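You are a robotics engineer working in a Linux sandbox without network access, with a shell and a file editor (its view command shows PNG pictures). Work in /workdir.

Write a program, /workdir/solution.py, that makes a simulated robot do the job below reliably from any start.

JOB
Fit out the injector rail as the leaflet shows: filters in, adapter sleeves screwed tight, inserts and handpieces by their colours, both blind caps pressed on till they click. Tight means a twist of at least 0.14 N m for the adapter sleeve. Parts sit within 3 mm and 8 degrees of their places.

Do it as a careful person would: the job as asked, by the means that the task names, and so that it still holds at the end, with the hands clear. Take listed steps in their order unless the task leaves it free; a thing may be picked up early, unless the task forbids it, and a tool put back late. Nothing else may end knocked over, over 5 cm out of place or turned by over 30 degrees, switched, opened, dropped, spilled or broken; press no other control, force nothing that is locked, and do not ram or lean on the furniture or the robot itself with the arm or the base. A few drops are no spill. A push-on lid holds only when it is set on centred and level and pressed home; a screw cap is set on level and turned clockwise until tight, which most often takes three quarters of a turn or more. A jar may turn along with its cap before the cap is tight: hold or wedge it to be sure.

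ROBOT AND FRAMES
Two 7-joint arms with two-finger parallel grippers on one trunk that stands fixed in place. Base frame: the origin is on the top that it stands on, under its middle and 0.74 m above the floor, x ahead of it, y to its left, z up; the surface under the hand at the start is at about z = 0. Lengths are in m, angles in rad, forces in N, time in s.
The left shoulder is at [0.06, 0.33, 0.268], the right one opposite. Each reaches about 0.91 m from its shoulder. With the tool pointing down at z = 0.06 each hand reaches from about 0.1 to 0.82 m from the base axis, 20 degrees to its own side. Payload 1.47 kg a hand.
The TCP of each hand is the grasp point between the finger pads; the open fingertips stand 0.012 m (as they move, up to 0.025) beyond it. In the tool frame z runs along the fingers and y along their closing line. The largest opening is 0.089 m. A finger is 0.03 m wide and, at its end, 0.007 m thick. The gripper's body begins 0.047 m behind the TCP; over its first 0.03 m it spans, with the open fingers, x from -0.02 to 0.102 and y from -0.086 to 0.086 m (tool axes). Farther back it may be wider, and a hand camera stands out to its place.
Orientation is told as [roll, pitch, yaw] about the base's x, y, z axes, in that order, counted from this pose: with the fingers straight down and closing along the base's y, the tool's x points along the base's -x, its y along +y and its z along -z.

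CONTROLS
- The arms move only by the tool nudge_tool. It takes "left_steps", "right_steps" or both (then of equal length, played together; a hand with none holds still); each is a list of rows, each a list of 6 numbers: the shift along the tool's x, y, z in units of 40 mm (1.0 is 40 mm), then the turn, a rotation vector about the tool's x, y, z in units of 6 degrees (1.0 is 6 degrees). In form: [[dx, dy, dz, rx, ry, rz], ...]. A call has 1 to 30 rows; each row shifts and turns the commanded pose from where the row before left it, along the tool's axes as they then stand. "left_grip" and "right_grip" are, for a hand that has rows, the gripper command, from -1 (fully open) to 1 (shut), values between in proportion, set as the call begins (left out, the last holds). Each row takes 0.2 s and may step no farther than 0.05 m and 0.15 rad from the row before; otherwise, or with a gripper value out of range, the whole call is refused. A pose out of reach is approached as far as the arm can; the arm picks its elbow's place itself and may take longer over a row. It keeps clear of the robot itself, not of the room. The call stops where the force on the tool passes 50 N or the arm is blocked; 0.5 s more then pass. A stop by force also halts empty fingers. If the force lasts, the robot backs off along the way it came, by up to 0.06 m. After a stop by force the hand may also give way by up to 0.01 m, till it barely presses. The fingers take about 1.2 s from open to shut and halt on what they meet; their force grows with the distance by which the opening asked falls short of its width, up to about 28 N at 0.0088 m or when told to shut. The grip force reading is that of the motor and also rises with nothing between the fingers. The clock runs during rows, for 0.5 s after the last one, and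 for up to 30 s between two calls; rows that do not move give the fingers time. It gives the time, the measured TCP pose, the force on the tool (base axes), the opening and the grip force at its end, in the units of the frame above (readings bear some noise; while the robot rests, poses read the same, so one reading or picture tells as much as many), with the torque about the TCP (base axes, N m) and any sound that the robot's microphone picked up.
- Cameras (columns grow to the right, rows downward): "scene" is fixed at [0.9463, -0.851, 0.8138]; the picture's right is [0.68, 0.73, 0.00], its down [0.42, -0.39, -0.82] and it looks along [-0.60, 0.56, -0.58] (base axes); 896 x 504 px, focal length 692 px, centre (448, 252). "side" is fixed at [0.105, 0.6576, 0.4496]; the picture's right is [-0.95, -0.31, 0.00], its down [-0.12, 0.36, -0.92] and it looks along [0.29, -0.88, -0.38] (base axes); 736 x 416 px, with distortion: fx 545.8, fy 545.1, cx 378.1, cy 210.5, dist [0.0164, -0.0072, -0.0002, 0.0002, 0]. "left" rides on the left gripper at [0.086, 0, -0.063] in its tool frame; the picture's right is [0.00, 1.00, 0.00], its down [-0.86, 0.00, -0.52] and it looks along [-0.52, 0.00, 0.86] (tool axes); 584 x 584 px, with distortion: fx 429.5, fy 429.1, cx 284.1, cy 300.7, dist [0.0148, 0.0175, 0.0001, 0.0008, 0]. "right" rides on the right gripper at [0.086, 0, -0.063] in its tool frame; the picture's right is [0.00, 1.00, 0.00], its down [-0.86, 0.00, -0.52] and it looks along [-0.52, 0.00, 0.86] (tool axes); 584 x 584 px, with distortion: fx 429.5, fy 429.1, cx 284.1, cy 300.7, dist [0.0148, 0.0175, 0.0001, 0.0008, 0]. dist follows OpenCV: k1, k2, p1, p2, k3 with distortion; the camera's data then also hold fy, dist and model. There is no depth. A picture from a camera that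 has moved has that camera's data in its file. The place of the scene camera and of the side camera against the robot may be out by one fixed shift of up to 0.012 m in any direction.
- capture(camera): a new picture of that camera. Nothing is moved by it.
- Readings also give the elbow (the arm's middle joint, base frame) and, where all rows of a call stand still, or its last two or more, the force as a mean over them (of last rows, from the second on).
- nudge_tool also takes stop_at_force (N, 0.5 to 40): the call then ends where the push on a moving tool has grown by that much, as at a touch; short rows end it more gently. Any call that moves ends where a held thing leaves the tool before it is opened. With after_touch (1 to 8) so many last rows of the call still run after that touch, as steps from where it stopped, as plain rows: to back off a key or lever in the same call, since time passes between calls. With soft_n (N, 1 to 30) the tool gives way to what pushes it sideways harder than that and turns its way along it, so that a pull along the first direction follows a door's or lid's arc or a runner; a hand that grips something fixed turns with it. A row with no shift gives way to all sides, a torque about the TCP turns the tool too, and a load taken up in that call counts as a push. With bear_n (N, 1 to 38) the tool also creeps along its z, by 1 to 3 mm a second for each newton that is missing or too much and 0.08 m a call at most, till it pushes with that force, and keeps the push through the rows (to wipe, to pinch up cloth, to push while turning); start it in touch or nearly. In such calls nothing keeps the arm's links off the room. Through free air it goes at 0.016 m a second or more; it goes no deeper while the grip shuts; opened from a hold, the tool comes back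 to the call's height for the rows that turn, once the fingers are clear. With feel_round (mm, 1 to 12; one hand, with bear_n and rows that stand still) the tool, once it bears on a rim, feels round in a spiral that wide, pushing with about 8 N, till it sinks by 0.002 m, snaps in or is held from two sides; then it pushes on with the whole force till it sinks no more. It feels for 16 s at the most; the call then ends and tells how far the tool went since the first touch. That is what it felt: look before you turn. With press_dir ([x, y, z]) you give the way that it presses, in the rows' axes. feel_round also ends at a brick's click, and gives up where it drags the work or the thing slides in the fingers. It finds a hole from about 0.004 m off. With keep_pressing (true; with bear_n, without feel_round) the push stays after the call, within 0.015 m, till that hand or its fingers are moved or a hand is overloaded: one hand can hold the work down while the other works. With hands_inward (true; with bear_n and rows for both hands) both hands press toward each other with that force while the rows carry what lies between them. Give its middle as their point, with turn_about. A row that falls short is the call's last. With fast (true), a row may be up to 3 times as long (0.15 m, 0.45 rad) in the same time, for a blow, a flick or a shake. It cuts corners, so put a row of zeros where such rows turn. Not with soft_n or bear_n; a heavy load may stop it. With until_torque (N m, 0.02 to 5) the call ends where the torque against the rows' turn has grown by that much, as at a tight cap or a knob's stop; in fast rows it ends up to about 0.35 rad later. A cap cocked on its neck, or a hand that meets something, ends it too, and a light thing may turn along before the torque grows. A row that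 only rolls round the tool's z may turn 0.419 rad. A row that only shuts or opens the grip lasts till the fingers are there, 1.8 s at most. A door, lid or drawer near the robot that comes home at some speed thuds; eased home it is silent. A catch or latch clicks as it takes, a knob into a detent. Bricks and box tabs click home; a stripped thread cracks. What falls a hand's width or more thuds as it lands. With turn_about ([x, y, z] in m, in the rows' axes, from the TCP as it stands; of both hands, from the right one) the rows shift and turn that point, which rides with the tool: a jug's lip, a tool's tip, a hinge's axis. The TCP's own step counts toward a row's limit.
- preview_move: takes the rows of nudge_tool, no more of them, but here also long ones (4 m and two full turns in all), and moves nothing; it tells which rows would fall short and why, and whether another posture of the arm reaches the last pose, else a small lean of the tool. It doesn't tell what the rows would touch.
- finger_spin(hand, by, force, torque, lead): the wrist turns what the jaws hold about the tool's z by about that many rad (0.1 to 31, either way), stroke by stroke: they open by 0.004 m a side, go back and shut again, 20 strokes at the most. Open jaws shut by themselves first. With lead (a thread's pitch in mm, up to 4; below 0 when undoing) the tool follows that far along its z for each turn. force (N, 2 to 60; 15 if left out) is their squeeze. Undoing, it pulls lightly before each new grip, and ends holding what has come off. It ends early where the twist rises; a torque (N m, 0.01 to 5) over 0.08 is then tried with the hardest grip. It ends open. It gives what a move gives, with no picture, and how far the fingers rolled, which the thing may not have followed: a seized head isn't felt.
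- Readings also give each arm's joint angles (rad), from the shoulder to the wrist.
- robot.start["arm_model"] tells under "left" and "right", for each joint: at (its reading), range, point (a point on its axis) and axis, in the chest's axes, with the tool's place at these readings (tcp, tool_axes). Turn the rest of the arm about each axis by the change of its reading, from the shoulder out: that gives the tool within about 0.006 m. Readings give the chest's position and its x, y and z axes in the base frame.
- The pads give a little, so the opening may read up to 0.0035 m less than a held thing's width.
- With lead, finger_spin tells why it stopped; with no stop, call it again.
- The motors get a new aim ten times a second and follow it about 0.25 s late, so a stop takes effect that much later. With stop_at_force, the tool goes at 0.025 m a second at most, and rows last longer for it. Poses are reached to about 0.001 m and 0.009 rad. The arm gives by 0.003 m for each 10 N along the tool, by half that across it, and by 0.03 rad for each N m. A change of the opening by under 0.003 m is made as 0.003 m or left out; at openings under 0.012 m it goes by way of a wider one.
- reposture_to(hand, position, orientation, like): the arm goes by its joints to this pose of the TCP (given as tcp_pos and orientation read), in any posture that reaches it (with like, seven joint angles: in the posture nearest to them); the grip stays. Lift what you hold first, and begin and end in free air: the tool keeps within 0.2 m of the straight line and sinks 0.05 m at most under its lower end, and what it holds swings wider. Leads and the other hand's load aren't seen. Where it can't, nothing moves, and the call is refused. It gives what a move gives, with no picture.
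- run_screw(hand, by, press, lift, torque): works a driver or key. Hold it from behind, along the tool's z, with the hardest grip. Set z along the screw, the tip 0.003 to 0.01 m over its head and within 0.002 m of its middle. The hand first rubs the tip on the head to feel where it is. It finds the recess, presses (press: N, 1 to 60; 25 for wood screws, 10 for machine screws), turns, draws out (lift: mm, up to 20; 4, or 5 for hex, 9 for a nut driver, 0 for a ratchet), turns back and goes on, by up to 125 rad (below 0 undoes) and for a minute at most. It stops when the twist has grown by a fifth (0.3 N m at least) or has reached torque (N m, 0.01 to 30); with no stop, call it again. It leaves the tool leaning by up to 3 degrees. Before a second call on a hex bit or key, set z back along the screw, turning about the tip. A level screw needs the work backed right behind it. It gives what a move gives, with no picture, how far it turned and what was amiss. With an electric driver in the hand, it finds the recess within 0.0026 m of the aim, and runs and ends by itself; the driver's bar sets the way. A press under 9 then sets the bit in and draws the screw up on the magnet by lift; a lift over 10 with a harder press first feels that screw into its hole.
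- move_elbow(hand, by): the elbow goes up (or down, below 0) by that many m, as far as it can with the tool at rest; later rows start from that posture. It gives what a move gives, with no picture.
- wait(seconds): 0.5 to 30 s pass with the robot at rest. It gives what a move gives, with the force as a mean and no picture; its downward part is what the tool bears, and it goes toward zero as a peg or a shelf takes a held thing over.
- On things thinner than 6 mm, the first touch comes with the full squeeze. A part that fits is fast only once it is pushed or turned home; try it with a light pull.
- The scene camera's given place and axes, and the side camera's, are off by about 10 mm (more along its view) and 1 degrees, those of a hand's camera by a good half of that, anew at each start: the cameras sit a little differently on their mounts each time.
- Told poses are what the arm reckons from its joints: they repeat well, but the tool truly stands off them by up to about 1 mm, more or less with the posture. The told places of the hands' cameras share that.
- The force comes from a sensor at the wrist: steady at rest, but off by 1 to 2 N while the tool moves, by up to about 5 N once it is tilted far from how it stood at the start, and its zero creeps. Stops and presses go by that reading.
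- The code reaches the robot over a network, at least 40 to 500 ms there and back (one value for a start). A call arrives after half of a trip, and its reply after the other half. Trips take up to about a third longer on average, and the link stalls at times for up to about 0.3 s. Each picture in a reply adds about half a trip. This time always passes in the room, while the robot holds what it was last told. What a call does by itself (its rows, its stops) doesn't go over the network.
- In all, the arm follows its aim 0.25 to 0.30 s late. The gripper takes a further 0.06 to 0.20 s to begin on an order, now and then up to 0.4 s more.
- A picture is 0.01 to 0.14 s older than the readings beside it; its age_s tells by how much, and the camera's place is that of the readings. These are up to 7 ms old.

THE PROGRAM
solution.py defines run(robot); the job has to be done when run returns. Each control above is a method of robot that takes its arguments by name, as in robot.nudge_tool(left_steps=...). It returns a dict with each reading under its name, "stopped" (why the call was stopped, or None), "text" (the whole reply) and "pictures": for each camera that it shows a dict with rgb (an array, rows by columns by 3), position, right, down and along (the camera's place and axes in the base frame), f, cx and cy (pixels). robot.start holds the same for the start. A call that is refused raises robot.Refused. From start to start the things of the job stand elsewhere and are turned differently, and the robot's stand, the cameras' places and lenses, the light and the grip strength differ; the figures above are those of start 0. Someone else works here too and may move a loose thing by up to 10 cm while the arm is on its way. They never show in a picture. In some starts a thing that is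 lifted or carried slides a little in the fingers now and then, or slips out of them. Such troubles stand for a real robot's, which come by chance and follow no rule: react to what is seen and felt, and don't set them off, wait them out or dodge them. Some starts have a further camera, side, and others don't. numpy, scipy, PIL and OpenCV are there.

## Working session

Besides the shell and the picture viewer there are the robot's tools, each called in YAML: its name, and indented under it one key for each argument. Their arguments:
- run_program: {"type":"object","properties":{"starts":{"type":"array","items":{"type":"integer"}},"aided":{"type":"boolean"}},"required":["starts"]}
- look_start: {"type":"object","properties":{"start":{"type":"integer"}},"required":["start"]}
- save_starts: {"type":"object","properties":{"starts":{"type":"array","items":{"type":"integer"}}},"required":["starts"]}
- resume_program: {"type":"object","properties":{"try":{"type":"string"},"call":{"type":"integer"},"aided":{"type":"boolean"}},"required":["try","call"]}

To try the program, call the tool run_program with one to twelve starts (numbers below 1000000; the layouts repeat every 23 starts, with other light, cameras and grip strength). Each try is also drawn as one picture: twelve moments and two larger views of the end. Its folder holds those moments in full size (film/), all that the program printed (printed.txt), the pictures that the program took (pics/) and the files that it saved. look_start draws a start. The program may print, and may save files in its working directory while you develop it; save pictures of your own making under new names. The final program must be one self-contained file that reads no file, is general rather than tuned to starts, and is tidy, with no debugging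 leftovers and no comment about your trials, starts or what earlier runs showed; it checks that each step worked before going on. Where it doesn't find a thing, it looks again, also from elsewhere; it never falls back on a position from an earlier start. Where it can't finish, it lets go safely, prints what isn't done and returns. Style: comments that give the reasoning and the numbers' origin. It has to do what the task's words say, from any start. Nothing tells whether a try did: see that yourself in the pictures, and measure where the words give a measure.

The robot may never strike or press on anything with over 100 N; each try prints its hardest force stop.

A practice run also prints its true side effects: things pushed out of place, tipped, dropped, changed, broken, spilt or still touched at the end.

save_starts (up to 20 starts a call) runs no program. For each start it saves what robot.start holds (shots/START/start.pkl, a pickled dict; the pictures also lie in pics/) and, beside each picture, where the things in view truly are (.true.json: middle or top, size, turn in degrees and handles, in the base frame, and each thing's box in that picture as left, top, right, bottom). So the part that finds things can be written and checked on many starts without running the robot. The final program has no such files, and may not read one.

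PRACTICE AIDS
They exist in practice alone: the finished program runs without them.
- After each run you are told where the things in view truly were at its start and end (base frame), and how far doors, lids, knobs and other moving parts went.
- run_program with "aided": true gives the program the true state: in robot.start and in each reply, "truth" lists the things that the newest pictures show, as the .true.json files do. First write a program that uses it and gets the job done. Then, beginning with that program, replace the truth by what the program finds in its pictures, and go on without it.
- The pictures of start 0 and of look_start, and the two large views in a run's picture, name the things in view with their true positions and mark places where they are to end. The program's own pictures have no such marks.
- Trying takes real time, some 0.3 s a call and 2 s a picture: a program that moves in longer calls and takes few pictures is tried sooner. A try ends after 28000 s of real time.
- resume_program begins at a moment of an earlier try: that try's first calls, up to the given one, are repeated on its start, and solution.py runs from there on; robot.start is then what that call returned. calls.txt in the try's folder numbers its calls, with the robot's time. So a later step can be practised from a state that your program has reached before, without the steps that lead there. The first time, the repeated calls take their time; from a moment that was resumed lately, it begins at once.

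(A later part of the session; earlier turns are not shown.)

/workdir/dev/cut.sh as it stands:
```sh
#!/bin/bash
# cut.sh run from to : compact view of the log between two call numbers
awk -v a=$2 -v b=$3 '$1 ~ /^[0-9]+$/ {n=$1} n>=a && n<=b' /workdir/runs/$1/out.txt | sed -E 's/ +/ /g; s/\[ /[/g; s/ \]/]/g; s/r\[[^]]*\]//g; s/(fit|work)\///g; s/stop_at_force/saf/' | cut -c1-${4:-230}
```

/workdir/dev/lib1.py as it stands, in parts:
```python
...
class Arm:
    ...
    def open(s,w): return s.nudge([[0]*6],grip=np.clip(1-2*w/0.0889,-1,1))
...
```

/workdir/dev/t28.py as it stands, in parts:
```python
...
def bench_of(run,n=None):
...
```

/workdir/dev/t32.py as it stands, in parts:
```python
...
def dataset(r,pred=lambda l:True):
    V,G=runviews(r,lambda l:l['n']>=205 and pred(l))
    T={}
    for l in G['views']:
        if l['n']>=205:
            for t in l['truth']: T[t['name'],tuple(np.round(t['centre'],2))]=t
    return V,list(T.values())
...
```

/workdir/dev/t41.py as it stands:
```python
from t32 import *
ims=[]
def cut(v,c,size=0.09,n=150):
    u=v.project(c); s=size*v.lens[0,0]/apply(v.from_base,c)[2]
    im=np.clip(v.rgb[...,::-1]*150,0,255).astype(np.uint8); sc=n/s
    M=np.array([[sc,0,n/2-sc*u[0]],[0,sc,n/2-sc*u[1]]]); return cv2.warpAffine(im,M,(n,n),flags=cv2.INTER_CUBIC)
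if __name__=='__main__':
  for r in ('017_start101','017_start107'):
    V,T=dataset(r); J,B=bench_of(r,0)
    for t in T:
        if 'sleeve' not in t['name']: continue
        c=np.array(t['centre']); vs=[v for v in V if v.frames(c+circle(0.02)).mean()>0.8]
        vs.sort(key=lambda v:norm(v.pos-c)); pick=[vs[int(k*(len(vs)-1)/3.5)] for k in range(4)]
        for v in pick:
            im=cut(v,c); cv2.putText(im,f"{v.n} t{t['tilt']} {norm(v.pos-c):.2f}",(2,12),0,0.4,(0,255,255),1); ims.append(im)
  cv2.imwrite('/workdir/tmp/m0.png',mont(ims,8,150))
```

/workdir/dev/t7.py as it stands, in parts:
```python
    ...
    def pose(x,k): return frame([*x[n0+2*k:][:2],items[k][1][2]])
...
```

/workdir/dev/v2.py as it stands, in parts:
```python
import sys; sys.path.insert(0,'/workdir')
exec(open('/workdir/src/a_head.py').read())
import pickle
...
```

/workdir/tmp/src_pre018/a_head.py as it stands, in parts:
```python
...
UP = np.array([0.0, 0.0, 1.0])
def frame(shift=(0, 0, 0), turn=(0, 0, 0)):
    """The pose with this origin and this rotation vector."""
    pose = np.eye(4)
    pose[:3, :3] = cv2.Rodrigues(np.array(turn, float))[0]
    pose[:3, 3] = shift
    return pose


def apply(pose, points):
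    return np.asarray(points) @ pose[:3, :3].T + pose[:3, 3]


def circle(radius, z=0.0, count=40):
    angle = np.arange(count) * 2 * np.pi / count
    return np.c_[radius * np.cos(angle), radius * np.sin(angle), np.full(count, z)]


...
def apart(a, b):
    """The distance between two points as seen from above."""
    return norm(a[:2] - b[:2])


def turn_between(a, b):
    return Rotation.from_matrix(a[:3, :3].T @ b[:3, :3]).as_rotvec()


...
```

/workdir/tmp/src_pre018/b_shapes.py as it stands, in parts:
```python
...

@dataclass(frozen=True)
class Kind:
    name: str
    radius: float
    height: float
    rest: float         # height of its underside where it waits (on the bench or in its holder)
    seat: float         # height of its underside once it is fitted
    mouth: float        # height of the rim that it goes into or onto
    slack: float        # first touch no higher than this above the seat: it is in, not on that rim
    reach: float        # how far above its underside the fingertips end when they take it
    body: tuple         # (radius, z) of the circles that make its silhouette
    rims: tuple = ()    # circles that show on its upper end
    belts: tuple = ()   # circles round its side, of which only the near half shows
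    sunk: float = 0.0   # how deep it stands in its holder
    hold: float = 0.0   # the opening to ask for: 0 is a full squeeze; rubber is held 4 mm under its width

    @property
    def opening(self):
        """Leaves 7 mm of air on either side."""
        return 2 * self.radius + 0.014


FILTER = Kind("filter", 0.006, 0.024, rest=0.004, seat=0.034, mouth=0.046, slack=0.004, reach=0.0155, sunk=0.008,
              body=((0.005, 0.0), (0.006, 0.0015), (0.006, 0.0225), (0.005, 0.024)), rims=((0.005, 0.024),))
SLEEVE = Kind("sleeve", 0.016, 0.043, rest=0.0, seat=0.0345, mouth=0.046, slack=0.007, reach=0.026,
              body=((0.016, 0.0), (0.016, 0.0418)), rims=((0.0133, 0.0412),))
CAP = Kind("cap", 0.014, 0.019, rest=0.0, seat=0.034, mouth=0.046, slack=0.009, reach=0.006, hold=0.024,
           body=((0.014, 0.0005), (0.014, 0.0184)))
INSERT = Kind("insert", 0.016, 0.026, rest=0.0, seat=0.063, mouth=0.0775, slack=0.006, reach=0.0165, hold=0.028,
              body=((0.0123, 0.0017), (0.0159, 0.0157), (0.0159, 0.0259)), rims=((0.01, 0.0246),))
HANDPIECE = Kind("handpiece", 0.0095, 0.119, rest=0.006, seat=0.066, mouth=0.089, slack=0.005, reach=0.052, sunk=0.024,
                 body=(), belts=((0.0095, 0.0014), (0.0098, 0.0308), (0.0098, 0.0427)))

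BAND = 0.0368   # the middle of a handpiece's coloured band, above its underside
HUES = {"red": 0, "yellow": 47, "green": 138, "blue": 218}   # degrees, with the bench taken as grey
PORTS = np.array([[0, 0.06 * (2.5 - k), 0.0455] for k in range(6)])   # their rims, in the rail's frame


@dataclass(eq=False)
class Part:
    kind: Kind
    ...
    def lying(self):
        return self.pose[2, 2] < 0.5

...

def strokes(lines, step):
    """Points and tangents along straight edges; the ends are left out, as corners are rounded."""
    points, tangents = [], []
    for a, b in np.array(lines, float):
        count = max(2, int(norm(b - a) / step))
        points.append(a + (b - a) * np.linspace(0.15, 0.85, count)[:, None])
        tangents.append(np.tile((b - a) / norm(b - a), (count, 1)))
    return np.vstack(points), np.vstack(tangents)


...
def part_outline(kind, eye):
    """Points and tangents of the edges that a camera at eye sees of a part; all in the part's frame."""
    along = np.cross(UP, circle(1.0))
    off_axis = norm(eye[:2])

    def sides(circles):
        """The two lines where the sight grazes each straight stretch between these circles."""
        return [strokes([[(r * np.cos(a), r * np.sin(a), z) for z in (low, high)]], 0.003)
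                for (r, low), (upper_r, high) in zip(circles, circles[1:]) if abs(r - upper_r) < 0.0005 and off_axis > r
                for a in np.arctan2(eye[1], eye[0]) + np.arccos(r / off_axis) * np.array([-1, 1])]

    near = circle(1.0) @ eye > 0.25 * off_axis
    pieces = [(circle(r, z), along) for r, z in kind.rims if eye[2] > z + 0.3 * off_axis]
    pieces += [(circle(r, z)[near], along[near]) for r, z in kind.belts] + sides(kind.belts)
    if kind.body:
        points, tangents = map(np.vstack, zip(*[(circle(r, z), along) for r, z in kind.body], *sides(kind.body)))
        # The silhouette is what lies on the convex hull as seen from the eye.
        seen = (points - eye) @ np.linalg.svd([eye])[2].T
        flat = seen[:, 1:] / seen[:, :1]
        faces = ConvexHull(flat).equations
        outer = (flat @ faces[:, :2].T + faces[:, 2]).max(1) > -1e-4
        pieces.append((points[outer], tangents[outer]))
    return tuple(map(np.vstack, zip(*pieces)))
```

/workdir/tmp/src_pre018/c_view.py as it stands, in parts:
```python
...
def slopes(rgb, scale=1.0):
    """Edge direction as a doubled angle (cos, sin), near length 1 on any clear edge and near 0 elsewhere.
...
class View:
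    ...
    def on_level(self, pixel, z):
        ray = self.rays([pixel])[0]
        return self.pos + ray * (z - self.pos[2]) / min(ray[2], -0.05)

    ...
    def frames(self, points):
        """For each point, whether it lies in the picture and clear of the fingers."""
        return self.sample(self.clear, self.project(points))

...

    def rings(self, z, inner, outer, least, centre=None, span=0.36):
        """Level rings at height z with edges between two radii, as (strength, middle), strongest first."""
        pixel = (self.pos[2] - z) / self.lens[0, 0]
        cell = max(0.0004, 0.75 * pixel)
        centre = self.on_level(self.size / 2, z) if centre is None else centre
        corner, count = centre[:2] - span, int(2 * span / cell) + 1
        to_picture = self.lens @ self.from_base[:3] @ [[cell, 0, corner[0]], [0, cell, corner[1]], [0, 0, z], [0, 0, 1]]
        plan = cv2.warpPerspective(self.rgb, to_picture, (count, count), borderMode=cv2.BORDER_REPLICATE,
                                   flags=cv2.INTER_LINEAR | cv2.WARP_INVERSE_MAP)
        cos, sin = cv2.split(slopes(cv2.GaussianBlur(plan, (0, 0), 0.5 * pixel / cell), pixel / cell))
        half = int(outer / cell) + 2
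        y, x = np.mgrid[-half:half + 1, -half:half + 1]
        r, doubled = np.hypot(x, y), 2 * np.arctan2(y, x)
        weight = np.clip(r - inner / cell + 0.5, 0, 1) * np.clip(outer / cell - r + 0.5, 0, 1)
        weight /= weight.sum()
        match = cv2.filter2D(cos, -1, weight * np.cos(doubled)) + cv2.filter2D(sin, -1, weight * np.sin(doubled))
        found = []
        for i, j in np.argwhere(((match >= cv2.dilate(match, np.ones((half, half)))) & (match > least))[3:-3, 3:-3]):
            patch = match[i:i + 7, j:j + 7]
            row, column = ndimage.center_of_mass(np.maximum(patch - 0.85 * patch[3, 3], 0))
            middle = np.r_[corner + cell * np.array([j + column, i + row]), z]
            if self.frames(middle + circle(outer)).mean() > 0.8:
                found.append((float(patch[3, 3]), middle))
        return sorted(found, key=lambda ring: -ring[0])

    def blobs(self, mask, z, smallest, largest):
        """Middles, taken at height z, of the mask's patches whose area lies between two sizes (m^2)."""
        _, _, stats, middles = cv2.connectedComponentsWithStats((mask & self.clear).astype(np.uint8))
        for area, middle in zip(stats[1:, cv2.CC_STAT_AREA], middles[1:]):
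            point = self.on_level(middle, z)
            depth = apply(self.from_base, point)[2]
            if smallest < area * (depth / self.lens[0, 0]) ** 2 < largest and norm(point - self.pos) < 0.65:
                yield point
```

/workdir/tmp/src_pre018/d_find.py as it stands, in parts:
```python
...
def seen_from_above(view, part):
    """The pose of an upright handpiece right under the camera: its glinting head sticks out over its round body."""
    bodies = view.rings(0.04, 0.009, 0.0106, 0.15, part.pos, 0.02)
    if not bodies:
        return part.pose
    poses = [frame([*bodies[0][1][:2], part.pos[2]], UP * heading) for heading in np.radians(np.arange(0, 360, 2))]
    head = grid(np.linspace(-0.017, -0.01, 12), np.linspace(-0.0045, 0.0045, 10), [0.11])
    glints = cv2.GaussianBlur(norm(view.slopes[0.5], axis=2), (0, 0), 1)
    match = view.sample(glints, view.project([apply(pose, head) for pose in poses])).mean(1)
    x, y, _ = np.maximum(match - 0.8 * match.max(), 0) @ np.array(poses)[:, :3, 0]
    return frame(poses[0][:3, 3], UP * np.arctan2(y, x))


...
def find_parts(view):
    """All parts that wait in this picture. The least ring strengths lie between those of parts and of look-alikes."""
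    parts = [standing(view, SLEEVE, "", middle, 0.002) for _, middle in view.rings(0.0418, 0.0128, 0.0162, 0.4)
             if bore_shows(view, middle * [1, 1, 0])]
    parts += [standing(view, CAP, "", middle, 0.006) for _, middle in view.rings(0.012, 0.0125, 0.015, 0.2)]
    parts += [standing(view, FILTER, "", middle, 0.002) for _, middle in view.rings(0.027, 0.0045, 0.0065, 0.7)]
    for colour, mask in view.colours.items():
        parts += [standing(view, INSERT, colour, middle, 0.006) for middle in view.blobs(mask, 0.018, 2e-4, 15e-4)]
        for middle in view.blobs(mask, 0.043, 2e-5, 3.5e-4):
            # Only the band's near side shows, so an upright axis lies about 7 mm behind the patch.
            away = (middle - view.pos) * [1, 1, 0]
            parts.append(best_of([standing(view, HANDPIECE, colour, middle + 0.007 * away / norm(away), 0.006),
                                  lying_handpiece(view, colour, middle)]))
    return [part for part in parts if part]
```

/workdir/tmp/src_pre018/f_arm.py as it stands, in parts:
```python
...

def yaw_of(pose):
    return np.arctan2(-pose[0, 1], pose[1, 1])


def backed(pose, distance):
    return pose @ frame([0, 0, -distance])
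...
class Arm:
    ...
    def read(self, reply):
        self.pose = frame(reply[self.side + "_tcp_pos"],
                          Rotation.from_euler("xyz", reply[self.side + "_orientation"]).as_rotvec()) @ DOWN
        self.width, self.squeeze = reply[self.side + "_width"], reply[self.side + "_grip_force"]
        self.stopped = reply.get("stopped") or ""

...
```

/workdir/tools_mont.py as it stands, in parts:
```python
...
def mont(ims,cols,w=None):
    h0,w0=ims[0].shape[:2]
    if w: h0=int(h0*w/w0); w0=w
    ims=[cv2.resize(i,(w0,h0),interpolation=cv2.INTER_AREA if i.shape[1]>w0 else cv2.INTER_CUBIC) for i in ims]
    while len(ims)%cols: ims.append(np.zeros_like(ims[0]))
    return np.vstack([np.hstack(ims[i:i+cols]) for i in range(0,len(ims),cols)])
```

View /workdir/tmp/m0.png

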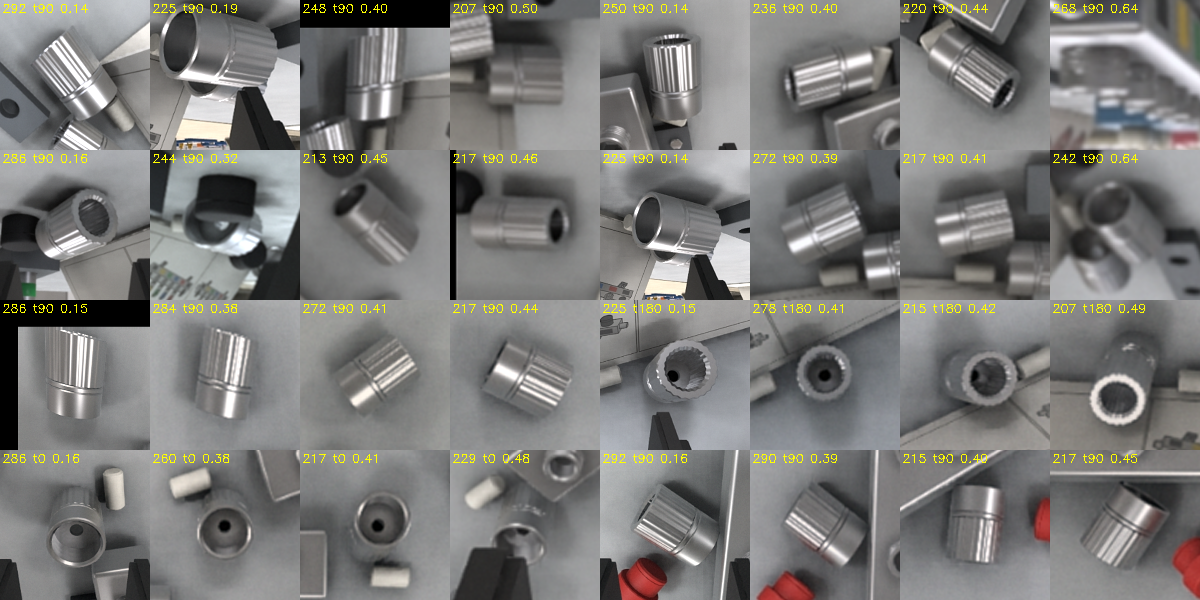

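```bash
cd /workdir/dev && n=$(grep -n "left the tool" ../runs/016_start114/out.txt | head -1 | cut -d: -f2 | cut -d' ' -f1); ./cut.sh 016_start114 $((n-4)) $((n+3)) 200; echo; grep -n "insert" ../runs/016_start102/out.txt | grep -i "blue" | head -5 | cut -c1-160; n=$(awk '$1 ~ /^[0-9]+$/ {n=$1} /SETBACK it does not go/ {print n}' ../runs/016_start102/out.txt | head -1); ./cut.sh 016_start102 $((n-6)) $((n+2)) 200
cat > t42.py <<'E'
from t41 import *
for r in ('017_start101','017_start107'):
    V,T=dataset(r); J,B=bench_of(r,0); C=[]
    for v in V:
        for m in v.blobs((v.grey<0.35)&~v.vivid,0.012,4e-4,14e-4):
            if norm(v.pos-m)<0.5 and v.frames(m+circle(0.02)).all(): C.append((m,v))
    seen=[]
    for m,v in C:
        g=[(a,b) for a,b in C if apart(a,m)<0.015]
        if len(g)>=4 and all(apart(m,s)>0.02 for s in seen):
            seen.append(m); g.sort(key=lambda e:norm(e[1].pos-e[0])); print(r,m,len(g))
            for a,b in [g[0],g[len(g)//2]]:
                b.rgb=b.rgb**0.6; im=cut(b,a,0.06,130); b.rgb=b.rgb**(1/0.6); cv2.putText(im,f"{b.n} {a[0]:.2f} {a[1]:.2f}",(2,12),0,0.4,(0,255,255),1); ims.append(im)
cv2.imwrite('/workdir/tmp/m0.png',mont(ims,8,130))
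E
python3 t42.py
```

```text
277 824s l take/go [0.2468 0.081 0.075] w 0.0421 0.1 F [-0.2 0.5 0.9] q7 0.1 
278 look l pose-aim [-0.7 0.5 -0.1] [2. -5. -2.]
 locate (view <cap [0.2387 0.0892 0.] 1.00> 0.0080) -> <cap [0.2384 0.0893 0.] 0.90> 0.0s
279 827s l take/feel {'saf': 4.0} [0.2416 0.0861 0.0315] w 0.0421 0.1 F [-0.1 0.9 0.3] q7 0.1 
280 828s l transfer/take/open_to {'left_grip': 0.46} [0.2415 0.0862 0.0319] w 0.0245 12.8 F [-0.2 0.7 0.3] q7 0.1 
 take -> way(z 0.133 mid [0.1923 0.0461]) 1.5s
281 830s l transfer/go [0.2416 0.0864 0.0374] w 0.0263 6.5 F [-0.4 0.8 0.5] q7 0.1 stopped in row 1 (left hand): the held thing left the tool; the commanded pose is now the measured one 
282 831s l transfer/open_to {'left_grip': 0.46} [0.2416 0.0864 0.0376] w 0.0256 3.8 F [-0.1 0.5 0.7] q7 0.1 
283 832s l put_back/feel {'saf': 4.0} [0.2416 0.0864 0.0373] w 0.0256 4.8 F [-0.2 0.9 0.2] q7 0.1 stopped in row 3 (left hand): the force on the tool changed by as much as was asked; the commanded pos
284 833s l put_back/let_go/open_to {'left_grip': 0.06} [0.2416 0.0865 0.0372] w 0.0425 0.1 F [-0.1 0.7 0.4] q7 0.1 

58:     note + (<green handpiece [ 0.3836 -0.3355  0.006 ] 0.62 h-0 t90> <red handpiece [ 0.3835 -0.3874  0.006 ] 0.75 h-0 t90> <blue insert [ 0.3208 -0.3237  0
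369:     note + (<blue insert [ 0.3186 -0.33    0.    ] 0.47>) - (<blue insert [ 0.3208 -0.3237  0.    ] 0.97>) 1.1s
381:     note + (<blue insert [ 0.3222 -0.3249  0.    ] 0.98> <cap [ 0.3943 -0.0982  0.    ] 1.00>) - (<cap [ 0.3912 -0.0939  0.    ] 1.00> <blue insert [ 0.318
533:     search  -> (<blue insert [ 0.3222 -0.3249  0.    ] 0.98>) 0.0s
534:     next_move ( (<blue insert [ 0.3222 -0.3249  0.    ] 0.98>) 2 right) -> Move(right <blue insert [ 0.3222 -0.3249  0.    ] 0.98> y-160p10r-0 -> <blue ins
376 1002s r take/feel {'saf': 4.0} [0.3185 -0.3265 0.0426] w 0.046 0.1 F [0.1 0.8 0.7] q7 -0.5 
377 1003s r transfer/take/open_to {'right_grip': 0.37} [0.3183 -0.3268 0.0426] w 0.0256 8.8 F [-0.9 3.3 4.9] q7 -0.5 
 take -> way(z 0.175 mid [0.3075 -0.2225]) 1.5s
378 1005s r transfer/go [0.3187 -0.327 0.0475] w 0.0248 9.8 F [-9.1 2.9 20.2] q7 -0.5 
379 1011s r transfer/go [0.2626 -0.1055 0.175] w 0.0284 1.8 F [0.3 0.9 0.6] q7 1.4 
380 look r pose-aim [-0.8 0. 0.5] [-1. 2. -2.]
 see_held (view <blue insert [0.264 -0.109 0.1325] 0.00>) -> <blue insert [0.264 -0.109 0.1325] 0.00> 0.1s
 locate (view <sleeve [0.2649 -0.1091 0.0345] 0.00> 0.0030) -> <sleeve [0.2651 -0.1106 0.0345] 0.49> 0.0s
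381 1012s r set_in/go [0.2636 -0.1074 0.1758] w 0.0284 1.4 F [0.3 0.8 0.9] q7 1.4 
382 1016s r set_in/feel {'saf': 4.0} [0.2628 -0.1067 0.1224] w 0.0276 0.0 F [0. 1.1 0.9] q7 1.4 stopped in row 16 (right hand): the force on the tool changed by as much as was asked; the commanded pos
 set_in SETBACK it does not go in
383 1017s r transfer/open_to {'right_grip': 0.37} [0.2629 -0.1066 0.1227] w 0.0276 0.1 F [0. 1. 0.9] q7 1.4 
384 1019s r transfer/open_to {'right_grip': -0.03} [0.2629 -0.1066 0.1226] w 0.0456 0.0 F [0. 1.2 0.9] q7 1.4 
 transfer SETBACK it slipped out of the fingers
017_start101 [ 0.3503 -0.2669  0.012 ] 7
017_start101 [ 0.4248 -0.0599  0.012 ] 8
017_start101 [0.4178 0.0527 0.012 ] 4
017_start107 [ 0.2406 -0.0157  0.012 ] 4
017_start107 [ 0.3492 -0.0217  0.012 ] 13
017_start107 [ 0.4273 -0.2811  0.012 ] 7
```

View /workdir/tmp/m0.png

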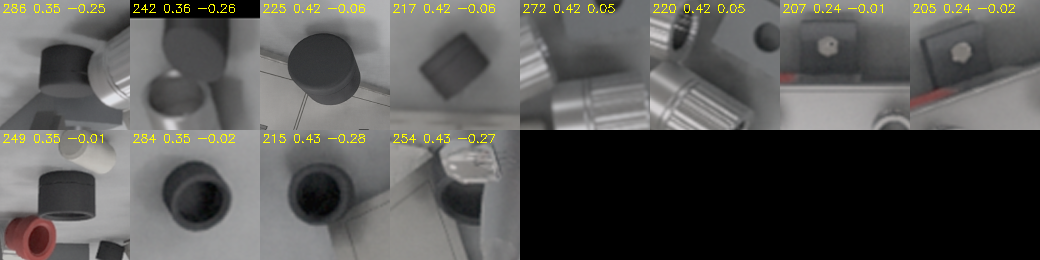

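```bash
cd /workdir/dev && cat rub.py | head -20; python3 rub.py 012_start101 012_start102 012_start103 012_start105 016_start102 016_start114 017_start101 017_start107 2>&1 | cut -c1-170 | tail -52
```

```text
import re,sys
for f in sys.argv[1:]:
    L=open(f'/workdir/runs/{f}/out.txt').read().split('\n')
    for i,l in enumerate(L):
        m=re.search(r"_grip': (0.37|0.46)\}",l)
        if m and ('take/open_to' in l or 'pick/open_to' in l):
            mv=[x for x in L[max(0,i-16):i] if 'next_move' in x]
            d=re.search(r'Move\((\w+) <(.*?) \[.*?> (\S+)',mv[-1]).groups() if mv else m.group(1)
            out=[]
            for x in L[i:i+12]:
                k=re.search(r' w (\S+) (\S+) F \[(.*?)\]',x)
                if k:
                    F=[float(a) for a in k.group(3).split()]; out.append(f'{float(k.group(1))*1e3:.1f}/{k.group(2)}'+(f'(F{max(map(abs,F)):.0f})' if max(map(abs,F))>2.5 else ''))
                    if 'feel' in x: break
            print(f,d,' '.join(out))
012_start101 0.46 25.6/4.1 25.6/4.0 25.6/4.4 26.9/5.7 27.5/8.0
012_start101 0.46 25.6/5.0 25.6/4.9 25.6/5.6 26.9/6.0 28.0/9.4
012_start101 0.37 27.2/2.4 27.2/2.6 27.2/2.4 27.2/2.6 31.2/5.3
012_start101 0.37 28.5/2.0 28.5/1.9 28.5/2.3 28.5/1.6 31.2/7.0
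012_start101 0.37 28.8/1.6 28.5/1.2 28.5/1.7 28.5/1.8 31.7/6.8
012_start101 0.37 28.8/2.1 28.8/1.3 28.8/1.7 28.8/1.1 28.5/1.5
012_start102 0.46 25.6/4.3 25.6/4.5 25.6/3.8 26.8/5.5 27.6/8.3
012_start102 0.46 25.6/4.3 25.6/4.9 25.6/4.8 26.8/5.7 27.6/8.7
012_start102 0.37 28.4/1.8 28.4/1.5 28.4/1.4 28.4/1.6 31.2/6.1
012_start102 0.37 28.8/1.5 28.8/1.4 28.8/1.2 28.8/1.3 31.6/7.7
012_start102 0.37 28.8/1.4 28.8/1.7 28.8/1.1 28.8/1.1 28.8/1.6 31.2/7.3
012_start102 0.37 28.8/1.7 28.8/1.8 28.8/1.2 28.8/0.9 30.8/5.5
012_start103 0.46 25.6/5.9 25.6/6.2 25.6/5.8 26.9/7.8 27.9/14.2
012_start103 0.46 25.6/5.8 25.6/6.0 25.6/5.9 26.9/8.2 27.5/14.4
012_start103 0.37 27.9/1.2 27.9/1.0 27.9/1.5 27.9/1.4 30.4/7.1
012_start103 0.37 27.3/2.8 27.3/2.5 27.3/3.2 27.3/2.3 27.3/3.2
012_start103 0.37 28.3/1.7 28.3/1.8 28.3/1.7 28.3/2.5 28.3/1.5 31.5/11.0
012_start103 0.37 28.3/1.3 28.3/1.8 28.3/1.8 28.3/2.2 31.3/10.2
012_start105 0.46 26.1/5.0 26.1/4.3 26.1/5.0 27.7/7.2 28.1/10.8
012_start105 0.46 26.1/4.2 26.1/4.8 26.1/4.5 26.7/6.1 28.1/9.7
012_start105 0.37 28.7/1.8 28.7/1.9 28.7/2.1 28.7/2.4 31.4/8.2
012_start105 0.37 28.4/1.8 28.4/1.4 28.4/1.8 28.4/2.0 30.7/7.2
012_start105 0.37 28.7/2.1 28.4/1.9 28.4/1.8 28.4/1.6 30.7/6.6
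012_start105 0.37 28.7/2.3 28.7/1.6 28.7/2.2 28.7/2.7 31.7/8.8
016_start102 ('right', 'cap', 'y120p0r0') 26.0/3.4 26.0/3.1 26.0/3.5 26.0/3.5 27.6/6.9
016_start102 ('right', 'cap', 'y120p0r0') 26.0/4.6 26.0/4.4 26.0/4.5 26.0/4.2 28.0/9.1
016_start102 ('right', 'red insert', 'y150p-18r0') 28.4/1.7 28.4/1.9 28.4/1.3 28.4/1.5 30.8/5.7
016_start102 ('right', 'blue insert', 'y-160p10r-0') 25.6/8.8(F5) 24.8/9.8(F20) 28.4/1.8 28.4/1.4 27.6/0.0
016_start102 ('right', 'green insert', 'y40p-10r0') 28.4/1.2 28.4/2.1 28.4/2.1 28.4/1.9 28.4/1.8 31.2/6.4
016_start114 ('left', 'cap', 'y25p0r0') 25.6/5.0 25.6/4.3 25.6/5.3 25.6/4.3 28.1/14.6
016_start114 ('left', 'cap', 'y135p-10r-0') 24.5/12.8 26.3/6.5 25.6/3.8 25.6/4.8
016_start114 ('right', 'cap', 'y135p-10r-0') 25.6/4.4 25.6/4.3 25.6/4.1 25.6/4.2 27.7/14.3
016_start114 ('right', 'red insert', 'y125p0r0') 27.7/3.2 27.7/2.9 27.7/2.4 27.7/3.0 27.7/3.3
016_start114 ('left', 'blue insert', 'y-145p-18r-0') 27.7/3.9(F4) 27.7/3.1 27.7/3.7 27.7/3.3 31.3/10.0
016_start114 ('right', 'green insert', 'y155p10r-0') 28.4/2.7 28.4/2.5 28.4/2.6 28.4/2.7 31.7/9.4
016_start114 ('left', 'yellow insert', 'y-65p-42r-0') 24.5/9.6 46.1/0.0 46.1/0.1 46.1/0.0 46.1/0.1
016_start114 ('left', 'yellow insert', 'y-25p-42r0') 28.8/1.8 28.8/1.4 28.8/2.0 28.8/1.3 28.8/2.1 28.8/1.8
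017_start101 ('right', 'cap', 'y130p0r0') 25.9/4.5 25.9/4.3 33.6/0.1 33.6/0.0 33.6/0.1 41.6/0.0 41.6/0.1
017_start101 ('right', 'red insert', 'y20p-10r0') 28.5/2.4 28.5/1.9 37.6/0.0 37.6/0.2 37.6/0.0 45.6/0.0 45.6/0.0
017_start101 ('right', 'blue insert', 'y-170p-26r0') 28.5/1.7 28.0/1.2 38.1/0.1 38.1/0.0 38.1/0.0 46.1/0.1 46.1/0.0
017_start101 ('right', 'green insert', 'y-90p0r0') 28.8/2.5 28.8/1.1 37.6/0.0 37.6/0.1 37.6/0.0 45.6/0.1 45.6/0.0
017_start107 ('right', 'cap', 'y-180p0r0') 26.0/3.5 26.0/3.6 34.0/0.1 34.0/0.1 34.0/0.1 42.0/0.0 42.0/0.1
017_start107 ('right', 'cap', 'y110p0r0') 26.0/4.4 26.0/4.0 33.7/0.0 33.7/0.0 33.7/0.1 45.6/0.1 45.6/0.1
017_start107 ('right', 'red insert', 'y110p0r0') 28.7/1.4 28.7/1.8 37.6/0.1 37.6/0.0 37.6/0.0 45.6/0.0 45.6/0.1
017_start107 ('right', 'blue insert', 'y150p-10r0') 28.7/2.1 28.4/2.1 38.4/0.1 38.4/0.1 38.4/0.1 46.4/0.1 46.4/0.0
017_start107 ('right', 'green insert', 'y30p-10r0') 29.2/2.0 29.2/2.0 38.1/0.2 38.1/0.1 38.1/0.1 46.1/0.1 46.1/0.0
017_start107 ('right', 'yellow insert', 'y120p-18r0') 29.2/1.2 29.2/1.5 38.1/0.0 38.1/0.0 38.1/0.1 88.4/0.0 88.4/0.0 88.4/0.0
```

```bash
cd /workdir && python3 - <<'E'
import re
def sub(path, old, new, count=1):
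    s=open(path).read(); assert s.count(old)>=1, (path, old[:60]); open(path,'w').write(s.replace(old,new) if count==0 else s.replace(old,new,count))
p='src/b_shapes.py'
s=open(p).read()
a=s.index('@dataclass(frozen=True)'); b=s.index('def strokes(')
new='''@dataclass(frozen=True)
class Kind:
    name: str
    radius: float
    height: float
    middle: float       # height of the point by which it is found: its middle, or that of a handpiece's coloured band
    rest: float         # height of its underside where it waits (on the bench or in its holder)
    seat: float         # height of its underside once it is fitted
    mouth: float        # height of the rim that it goes into or onto
    slack: float        # first touch no higher than this above the seat: it is in, not on that rim
    reach: float        # how far above its underside the fingertips end when they take it
    body: tuple = ()    # (radius, z) of the circles that make its silhouette
    belts: tuple = ()   # circles round its side, of which only the near half shows
    rim: tuple = ()     # the circle that shows on its upper end
    hole: tuple = ()    # and the one on its underside
    streaks: tuple = ()  # stretches of its side where lines run along it
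    grooves: tuple = ()  # and where they run round it
    sunk: float = 0.0   # how deep it stands in its holder
    slope: float = 0.0  # how its axis rises when it lies on its side
    squash: float = 0.0  # rubber is held this much under its width, all else with a full squeeze


FILTER = Kind("filter", 0.006, 0.024, 0.012, rest=0.004, seat=0.034, mouth=0.046, slack=0.004, reach=0.0155, sunk=0.008,
              body=((0.005, 0.0), (0.006, 0.0015), (0.006, 0.0225), (0.005, 0.024)), rim=(0.005, 0.024), hole=(0.005, 0.0))
SLEEVE = Kind("sleeve", 0.016, 0.043, 0.0215, rest=0.0, seat=0.0345, mouth=0.046, slack=0.007, reach=0.026,
              body=((0.016, 0.0), (0.016, 0.0418)), rim=(0.0133, 0.0412), hole=(0.011, 0.0),
              streaks=((0.001, 0.022),), grooves=((0.0235, 0.0305),))
CAP = Kind("cap", 0.014, 0.019, 0.0095, rest=0.0, seat=0.034, mouth=0.046, slack=0.009, reach=0.006, squash=0.004,
           body=((0.014, 0.0005), (0.014, 0.0184)))
INSERT = Kind("insert", 0.016, 0.026, 0.013, rest=0.0, seat=0.063, mouth=0.0775, slack=0.006, reach=0.0165, squash=0.004,
              body=((0.0123, 0.0017), (0.0159, 0.0157), (0.0159, 0.0259)), rim=(0.01, 0.0246), slope=0.26)
HANDPIECE = Kind("handpiece", 0.0095, 0.119, 0.0368, rest=0.006, seat=0.066, mouth=0.089, slack=0.005, reach=0.052,
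                 sunk=0.024, belts=((0.0095, 0.0014), (0.0098, 0.0308), (0.0098, 0.0427)),
                 streaks=((0.0, 0.031), (0.064, 0.11)))

HUES = {"red": 0, "yellow": 47, "green": 138, "blue": 218}   # degrees, with the bench taken as grey
PORTS = np.array([[0, 0.06 * (2.5 - k), 0.0455] for k in range(6)])   # their rims, in the rail's frame
UPENDED, LYING, UPRIGHT = -1, 0, 1   # a part's stance; a quarter turn takes it from one to the next


@dataclass(eq=False)
class Part:
    kind: Kind
    colour: str     # a key of HUES, or "" for filters, sleeves and caps
    pose: np.ndarray
    score: float = 0.0

    @property
    def pos(self):
        return self.pose[:3, 3]

    @property
    def mark(self):
        return apply(self.pose, UP * self.kind.middle)

    @property
    def stance(self):
        return round(self.pose[2, 2])

    @property
    def heading(self):
        """As seen from above: where its own x points if it is upright, and its upper end if it is lying."""
        return yaw_of(self.pose)

    def at(self, pose):
        return Part(self.kind, self.colour, pose)

    def on_bench(self, spot, heading, stance):
        """The same part as it would rest on this spot."""
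        kind = self.kind
        z = {UPENDED: kind.height - kind.middle, LYING: kind.radius, UPRIGHT: kind.middle}[stance]
        return self.at(tilted(kind, [*spot[:2], z], heading, stance * np.pi / 2 or kind.slope))

    def __str__(self):
        return f"{self.colour} {self.kind.name}".strip()


def tilted(kind, mark, heading, rise):
    """The pose of a part with its middle at the mark and its axis rising by that angle towards heading."""
    return frame(mark, UP * heading) @ frame(turn=[0, np.pi / 2 - rise, 0]) @ frame(-UP * kind.middle)


'''
open(p,'w').write(s[:a]+new+s[b:])
sub(p,'''    pieces = [(circle(r, z), along) for r, z in kind.rims if eye[2] > z + 0.3 * off_axis]
''','''    pieces = [(circle(*ring), along) for ring, end in ((kind.rim, 1), (kind.hole, -1))
              if ring and end * (eye[2] - ring[1]) > 0.3 * off_axis]
''')
sub('src/f_arm.py','''def yaw_of(pose):
    return np.arctan2(-pose[0, 1], pose[1, 1])


''','')
sub('src/a_head.py','''def turn_between(''','''def yaw_of(pose):
    return np.arctan2(-pose[0, 1], pose[1, 1])


def turn_between(''')

# ---- view: rings and bars share one matcher
p='src/c_view.py'; s=open(p).read()
a=s.index('    def rings('); b=s.index('    def blobs(')
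new='''    def matches(self, z, patterns, size, least, centre=None, span=0.36):
        """Where edges on the level z follow one of the patterns: (strength, middle, which one), strongest first.

        A pattern gives, for places x, y up to size from its middle, the doubled angle of the edge's normal as a
        complex number, and 0 where it has no edge.
        """
        pixel = (self.pos[2] - z) / self.lens[0, 0]
        cell = max(0.0004, 0.75 * pixel)
        centre = self.on_level(self.size / 2, z) if centre is None else centre
        corner, count = centre[:2] - span, int(2 * span / cell) + 1
        to_picture = self.lens @ self.from_base[:3] @ [[cell, 0, corner[0]], [0, cell, corner[1]], [0, 0, z], [0, 0, 1]]
        plan = cv2.warpPerspective(self.rgb, to_picture, (count, count), borderMode=cv2.BORDER_REPLICATE,
                                   flags=cv2.INTER_LINEAR | cv2.WARP_INVERSE_MAP)
        cos, sin = cv2.split(slopes(cv2.GaussianBlur(plan, (0, 0), 0.5 * pixel / cell), pixel / cell))
        half = int(size / cell) + 2
        y, x = np.mgrid[-half:half + 1, -half:half + 1] * cell
        kernels = [kernel / abs(kernel).sum() for kernel in (pattern(x, y, cell) for pattern in patterns)]
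        each = np.array([cv2.filter2D(cos, -1, kernel.real) + cv2.filter2D(sin, -1, kernel.imag) for kernel in kernels])
        match, found = each.max(0), []
        for i, j in np.argwhere(((match >= cv2.dilate(match, np.ones((half, half)))) & (match > least))[3:-3, 3:-3]):
            patch = match[i:i + 7, j:j + 7]
            row, column = ndimage.center_of_mass(np.maximum(patch - 0.85 * patch[3, 3], 0))
            middle = np.r_[corner + cell * np.array([j + column, i + row]), z]
            if self.frames(middle + circle(size)).mean() > 0.8:
                found.append((float(patch[3, 3]), middle, each[:, i + 3, j + 3].argmax()))
        return sorted(found, key=lambda match: -match[0])

    def rings(self, z, inner, outer, least, *where):
        """The middles of level rings at height z with edges between two radii, strongest first."""
        def ring(x, y, cell):
            r = np.hypot(x, y)
            return np.clip(np.minimum(r - inner, outer - r) / cell + 0.5, 0, 1) * np.exp(2j * np.arctan2(y, x))

        return [middle for _, middle, _ in self.matches(z, [ring], outer, least, *where)]

'''
open(p,'w').write(s[:a]+new+s[b:])
for f in ('src/d_find.py','src/e_calibrate.py'):
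    s=open(f).read().replace('for _, middle in view.rings','for middle in view.rings').replace('bodies[0][1][:2]','bodies[0][:2]').replace('np.array([middle for middle in view.rings(PORTS[0, 2], 0.006, 0.0098, 0.3)[:30]])','np.array(view.rings(PORTS[0, 2], 0.006, 0.0098, 0.3)[:30])')
    open(f,'w').write(s)
E
grep -n "rings(" src/*.py
```

```text
src/c_view.py:143:    def rings(self, z, inner, outer, least, *where):
src/d_find.py:153:    bodies = view.rings(0.04, 0.009, 0.0106, 0.15, part.pos, 0.02)
src/d_find.py:170:    parts = [standing(view, SLEEVE, "", middle, 0.002) for middle in view.rings(0.0418, 0.0128, 0.0162, 0.4)
src/d_find.py:172:    parts += [standing(view, CAP, "", middle, 0.006) for middle in view.rings(0.012, 0.0125, 0.015, 0.2)]
src/d_find.py:173:    parts += [standing(view, FILTER, "", middle, 0.002) for middle in view.rings(0.027, 0.0045, 0.0065, 0.7)]
src/e_calibrate.py:5:    rims = np.array(view.rings(PORTS[0, 2], 0.006, 0.0098, 0.3)[:30])
src/e_calibrate.py:56:        for middle in view.rings(point[2], 0.006, 0.0098, 0.35, point, within + 0.015):
```

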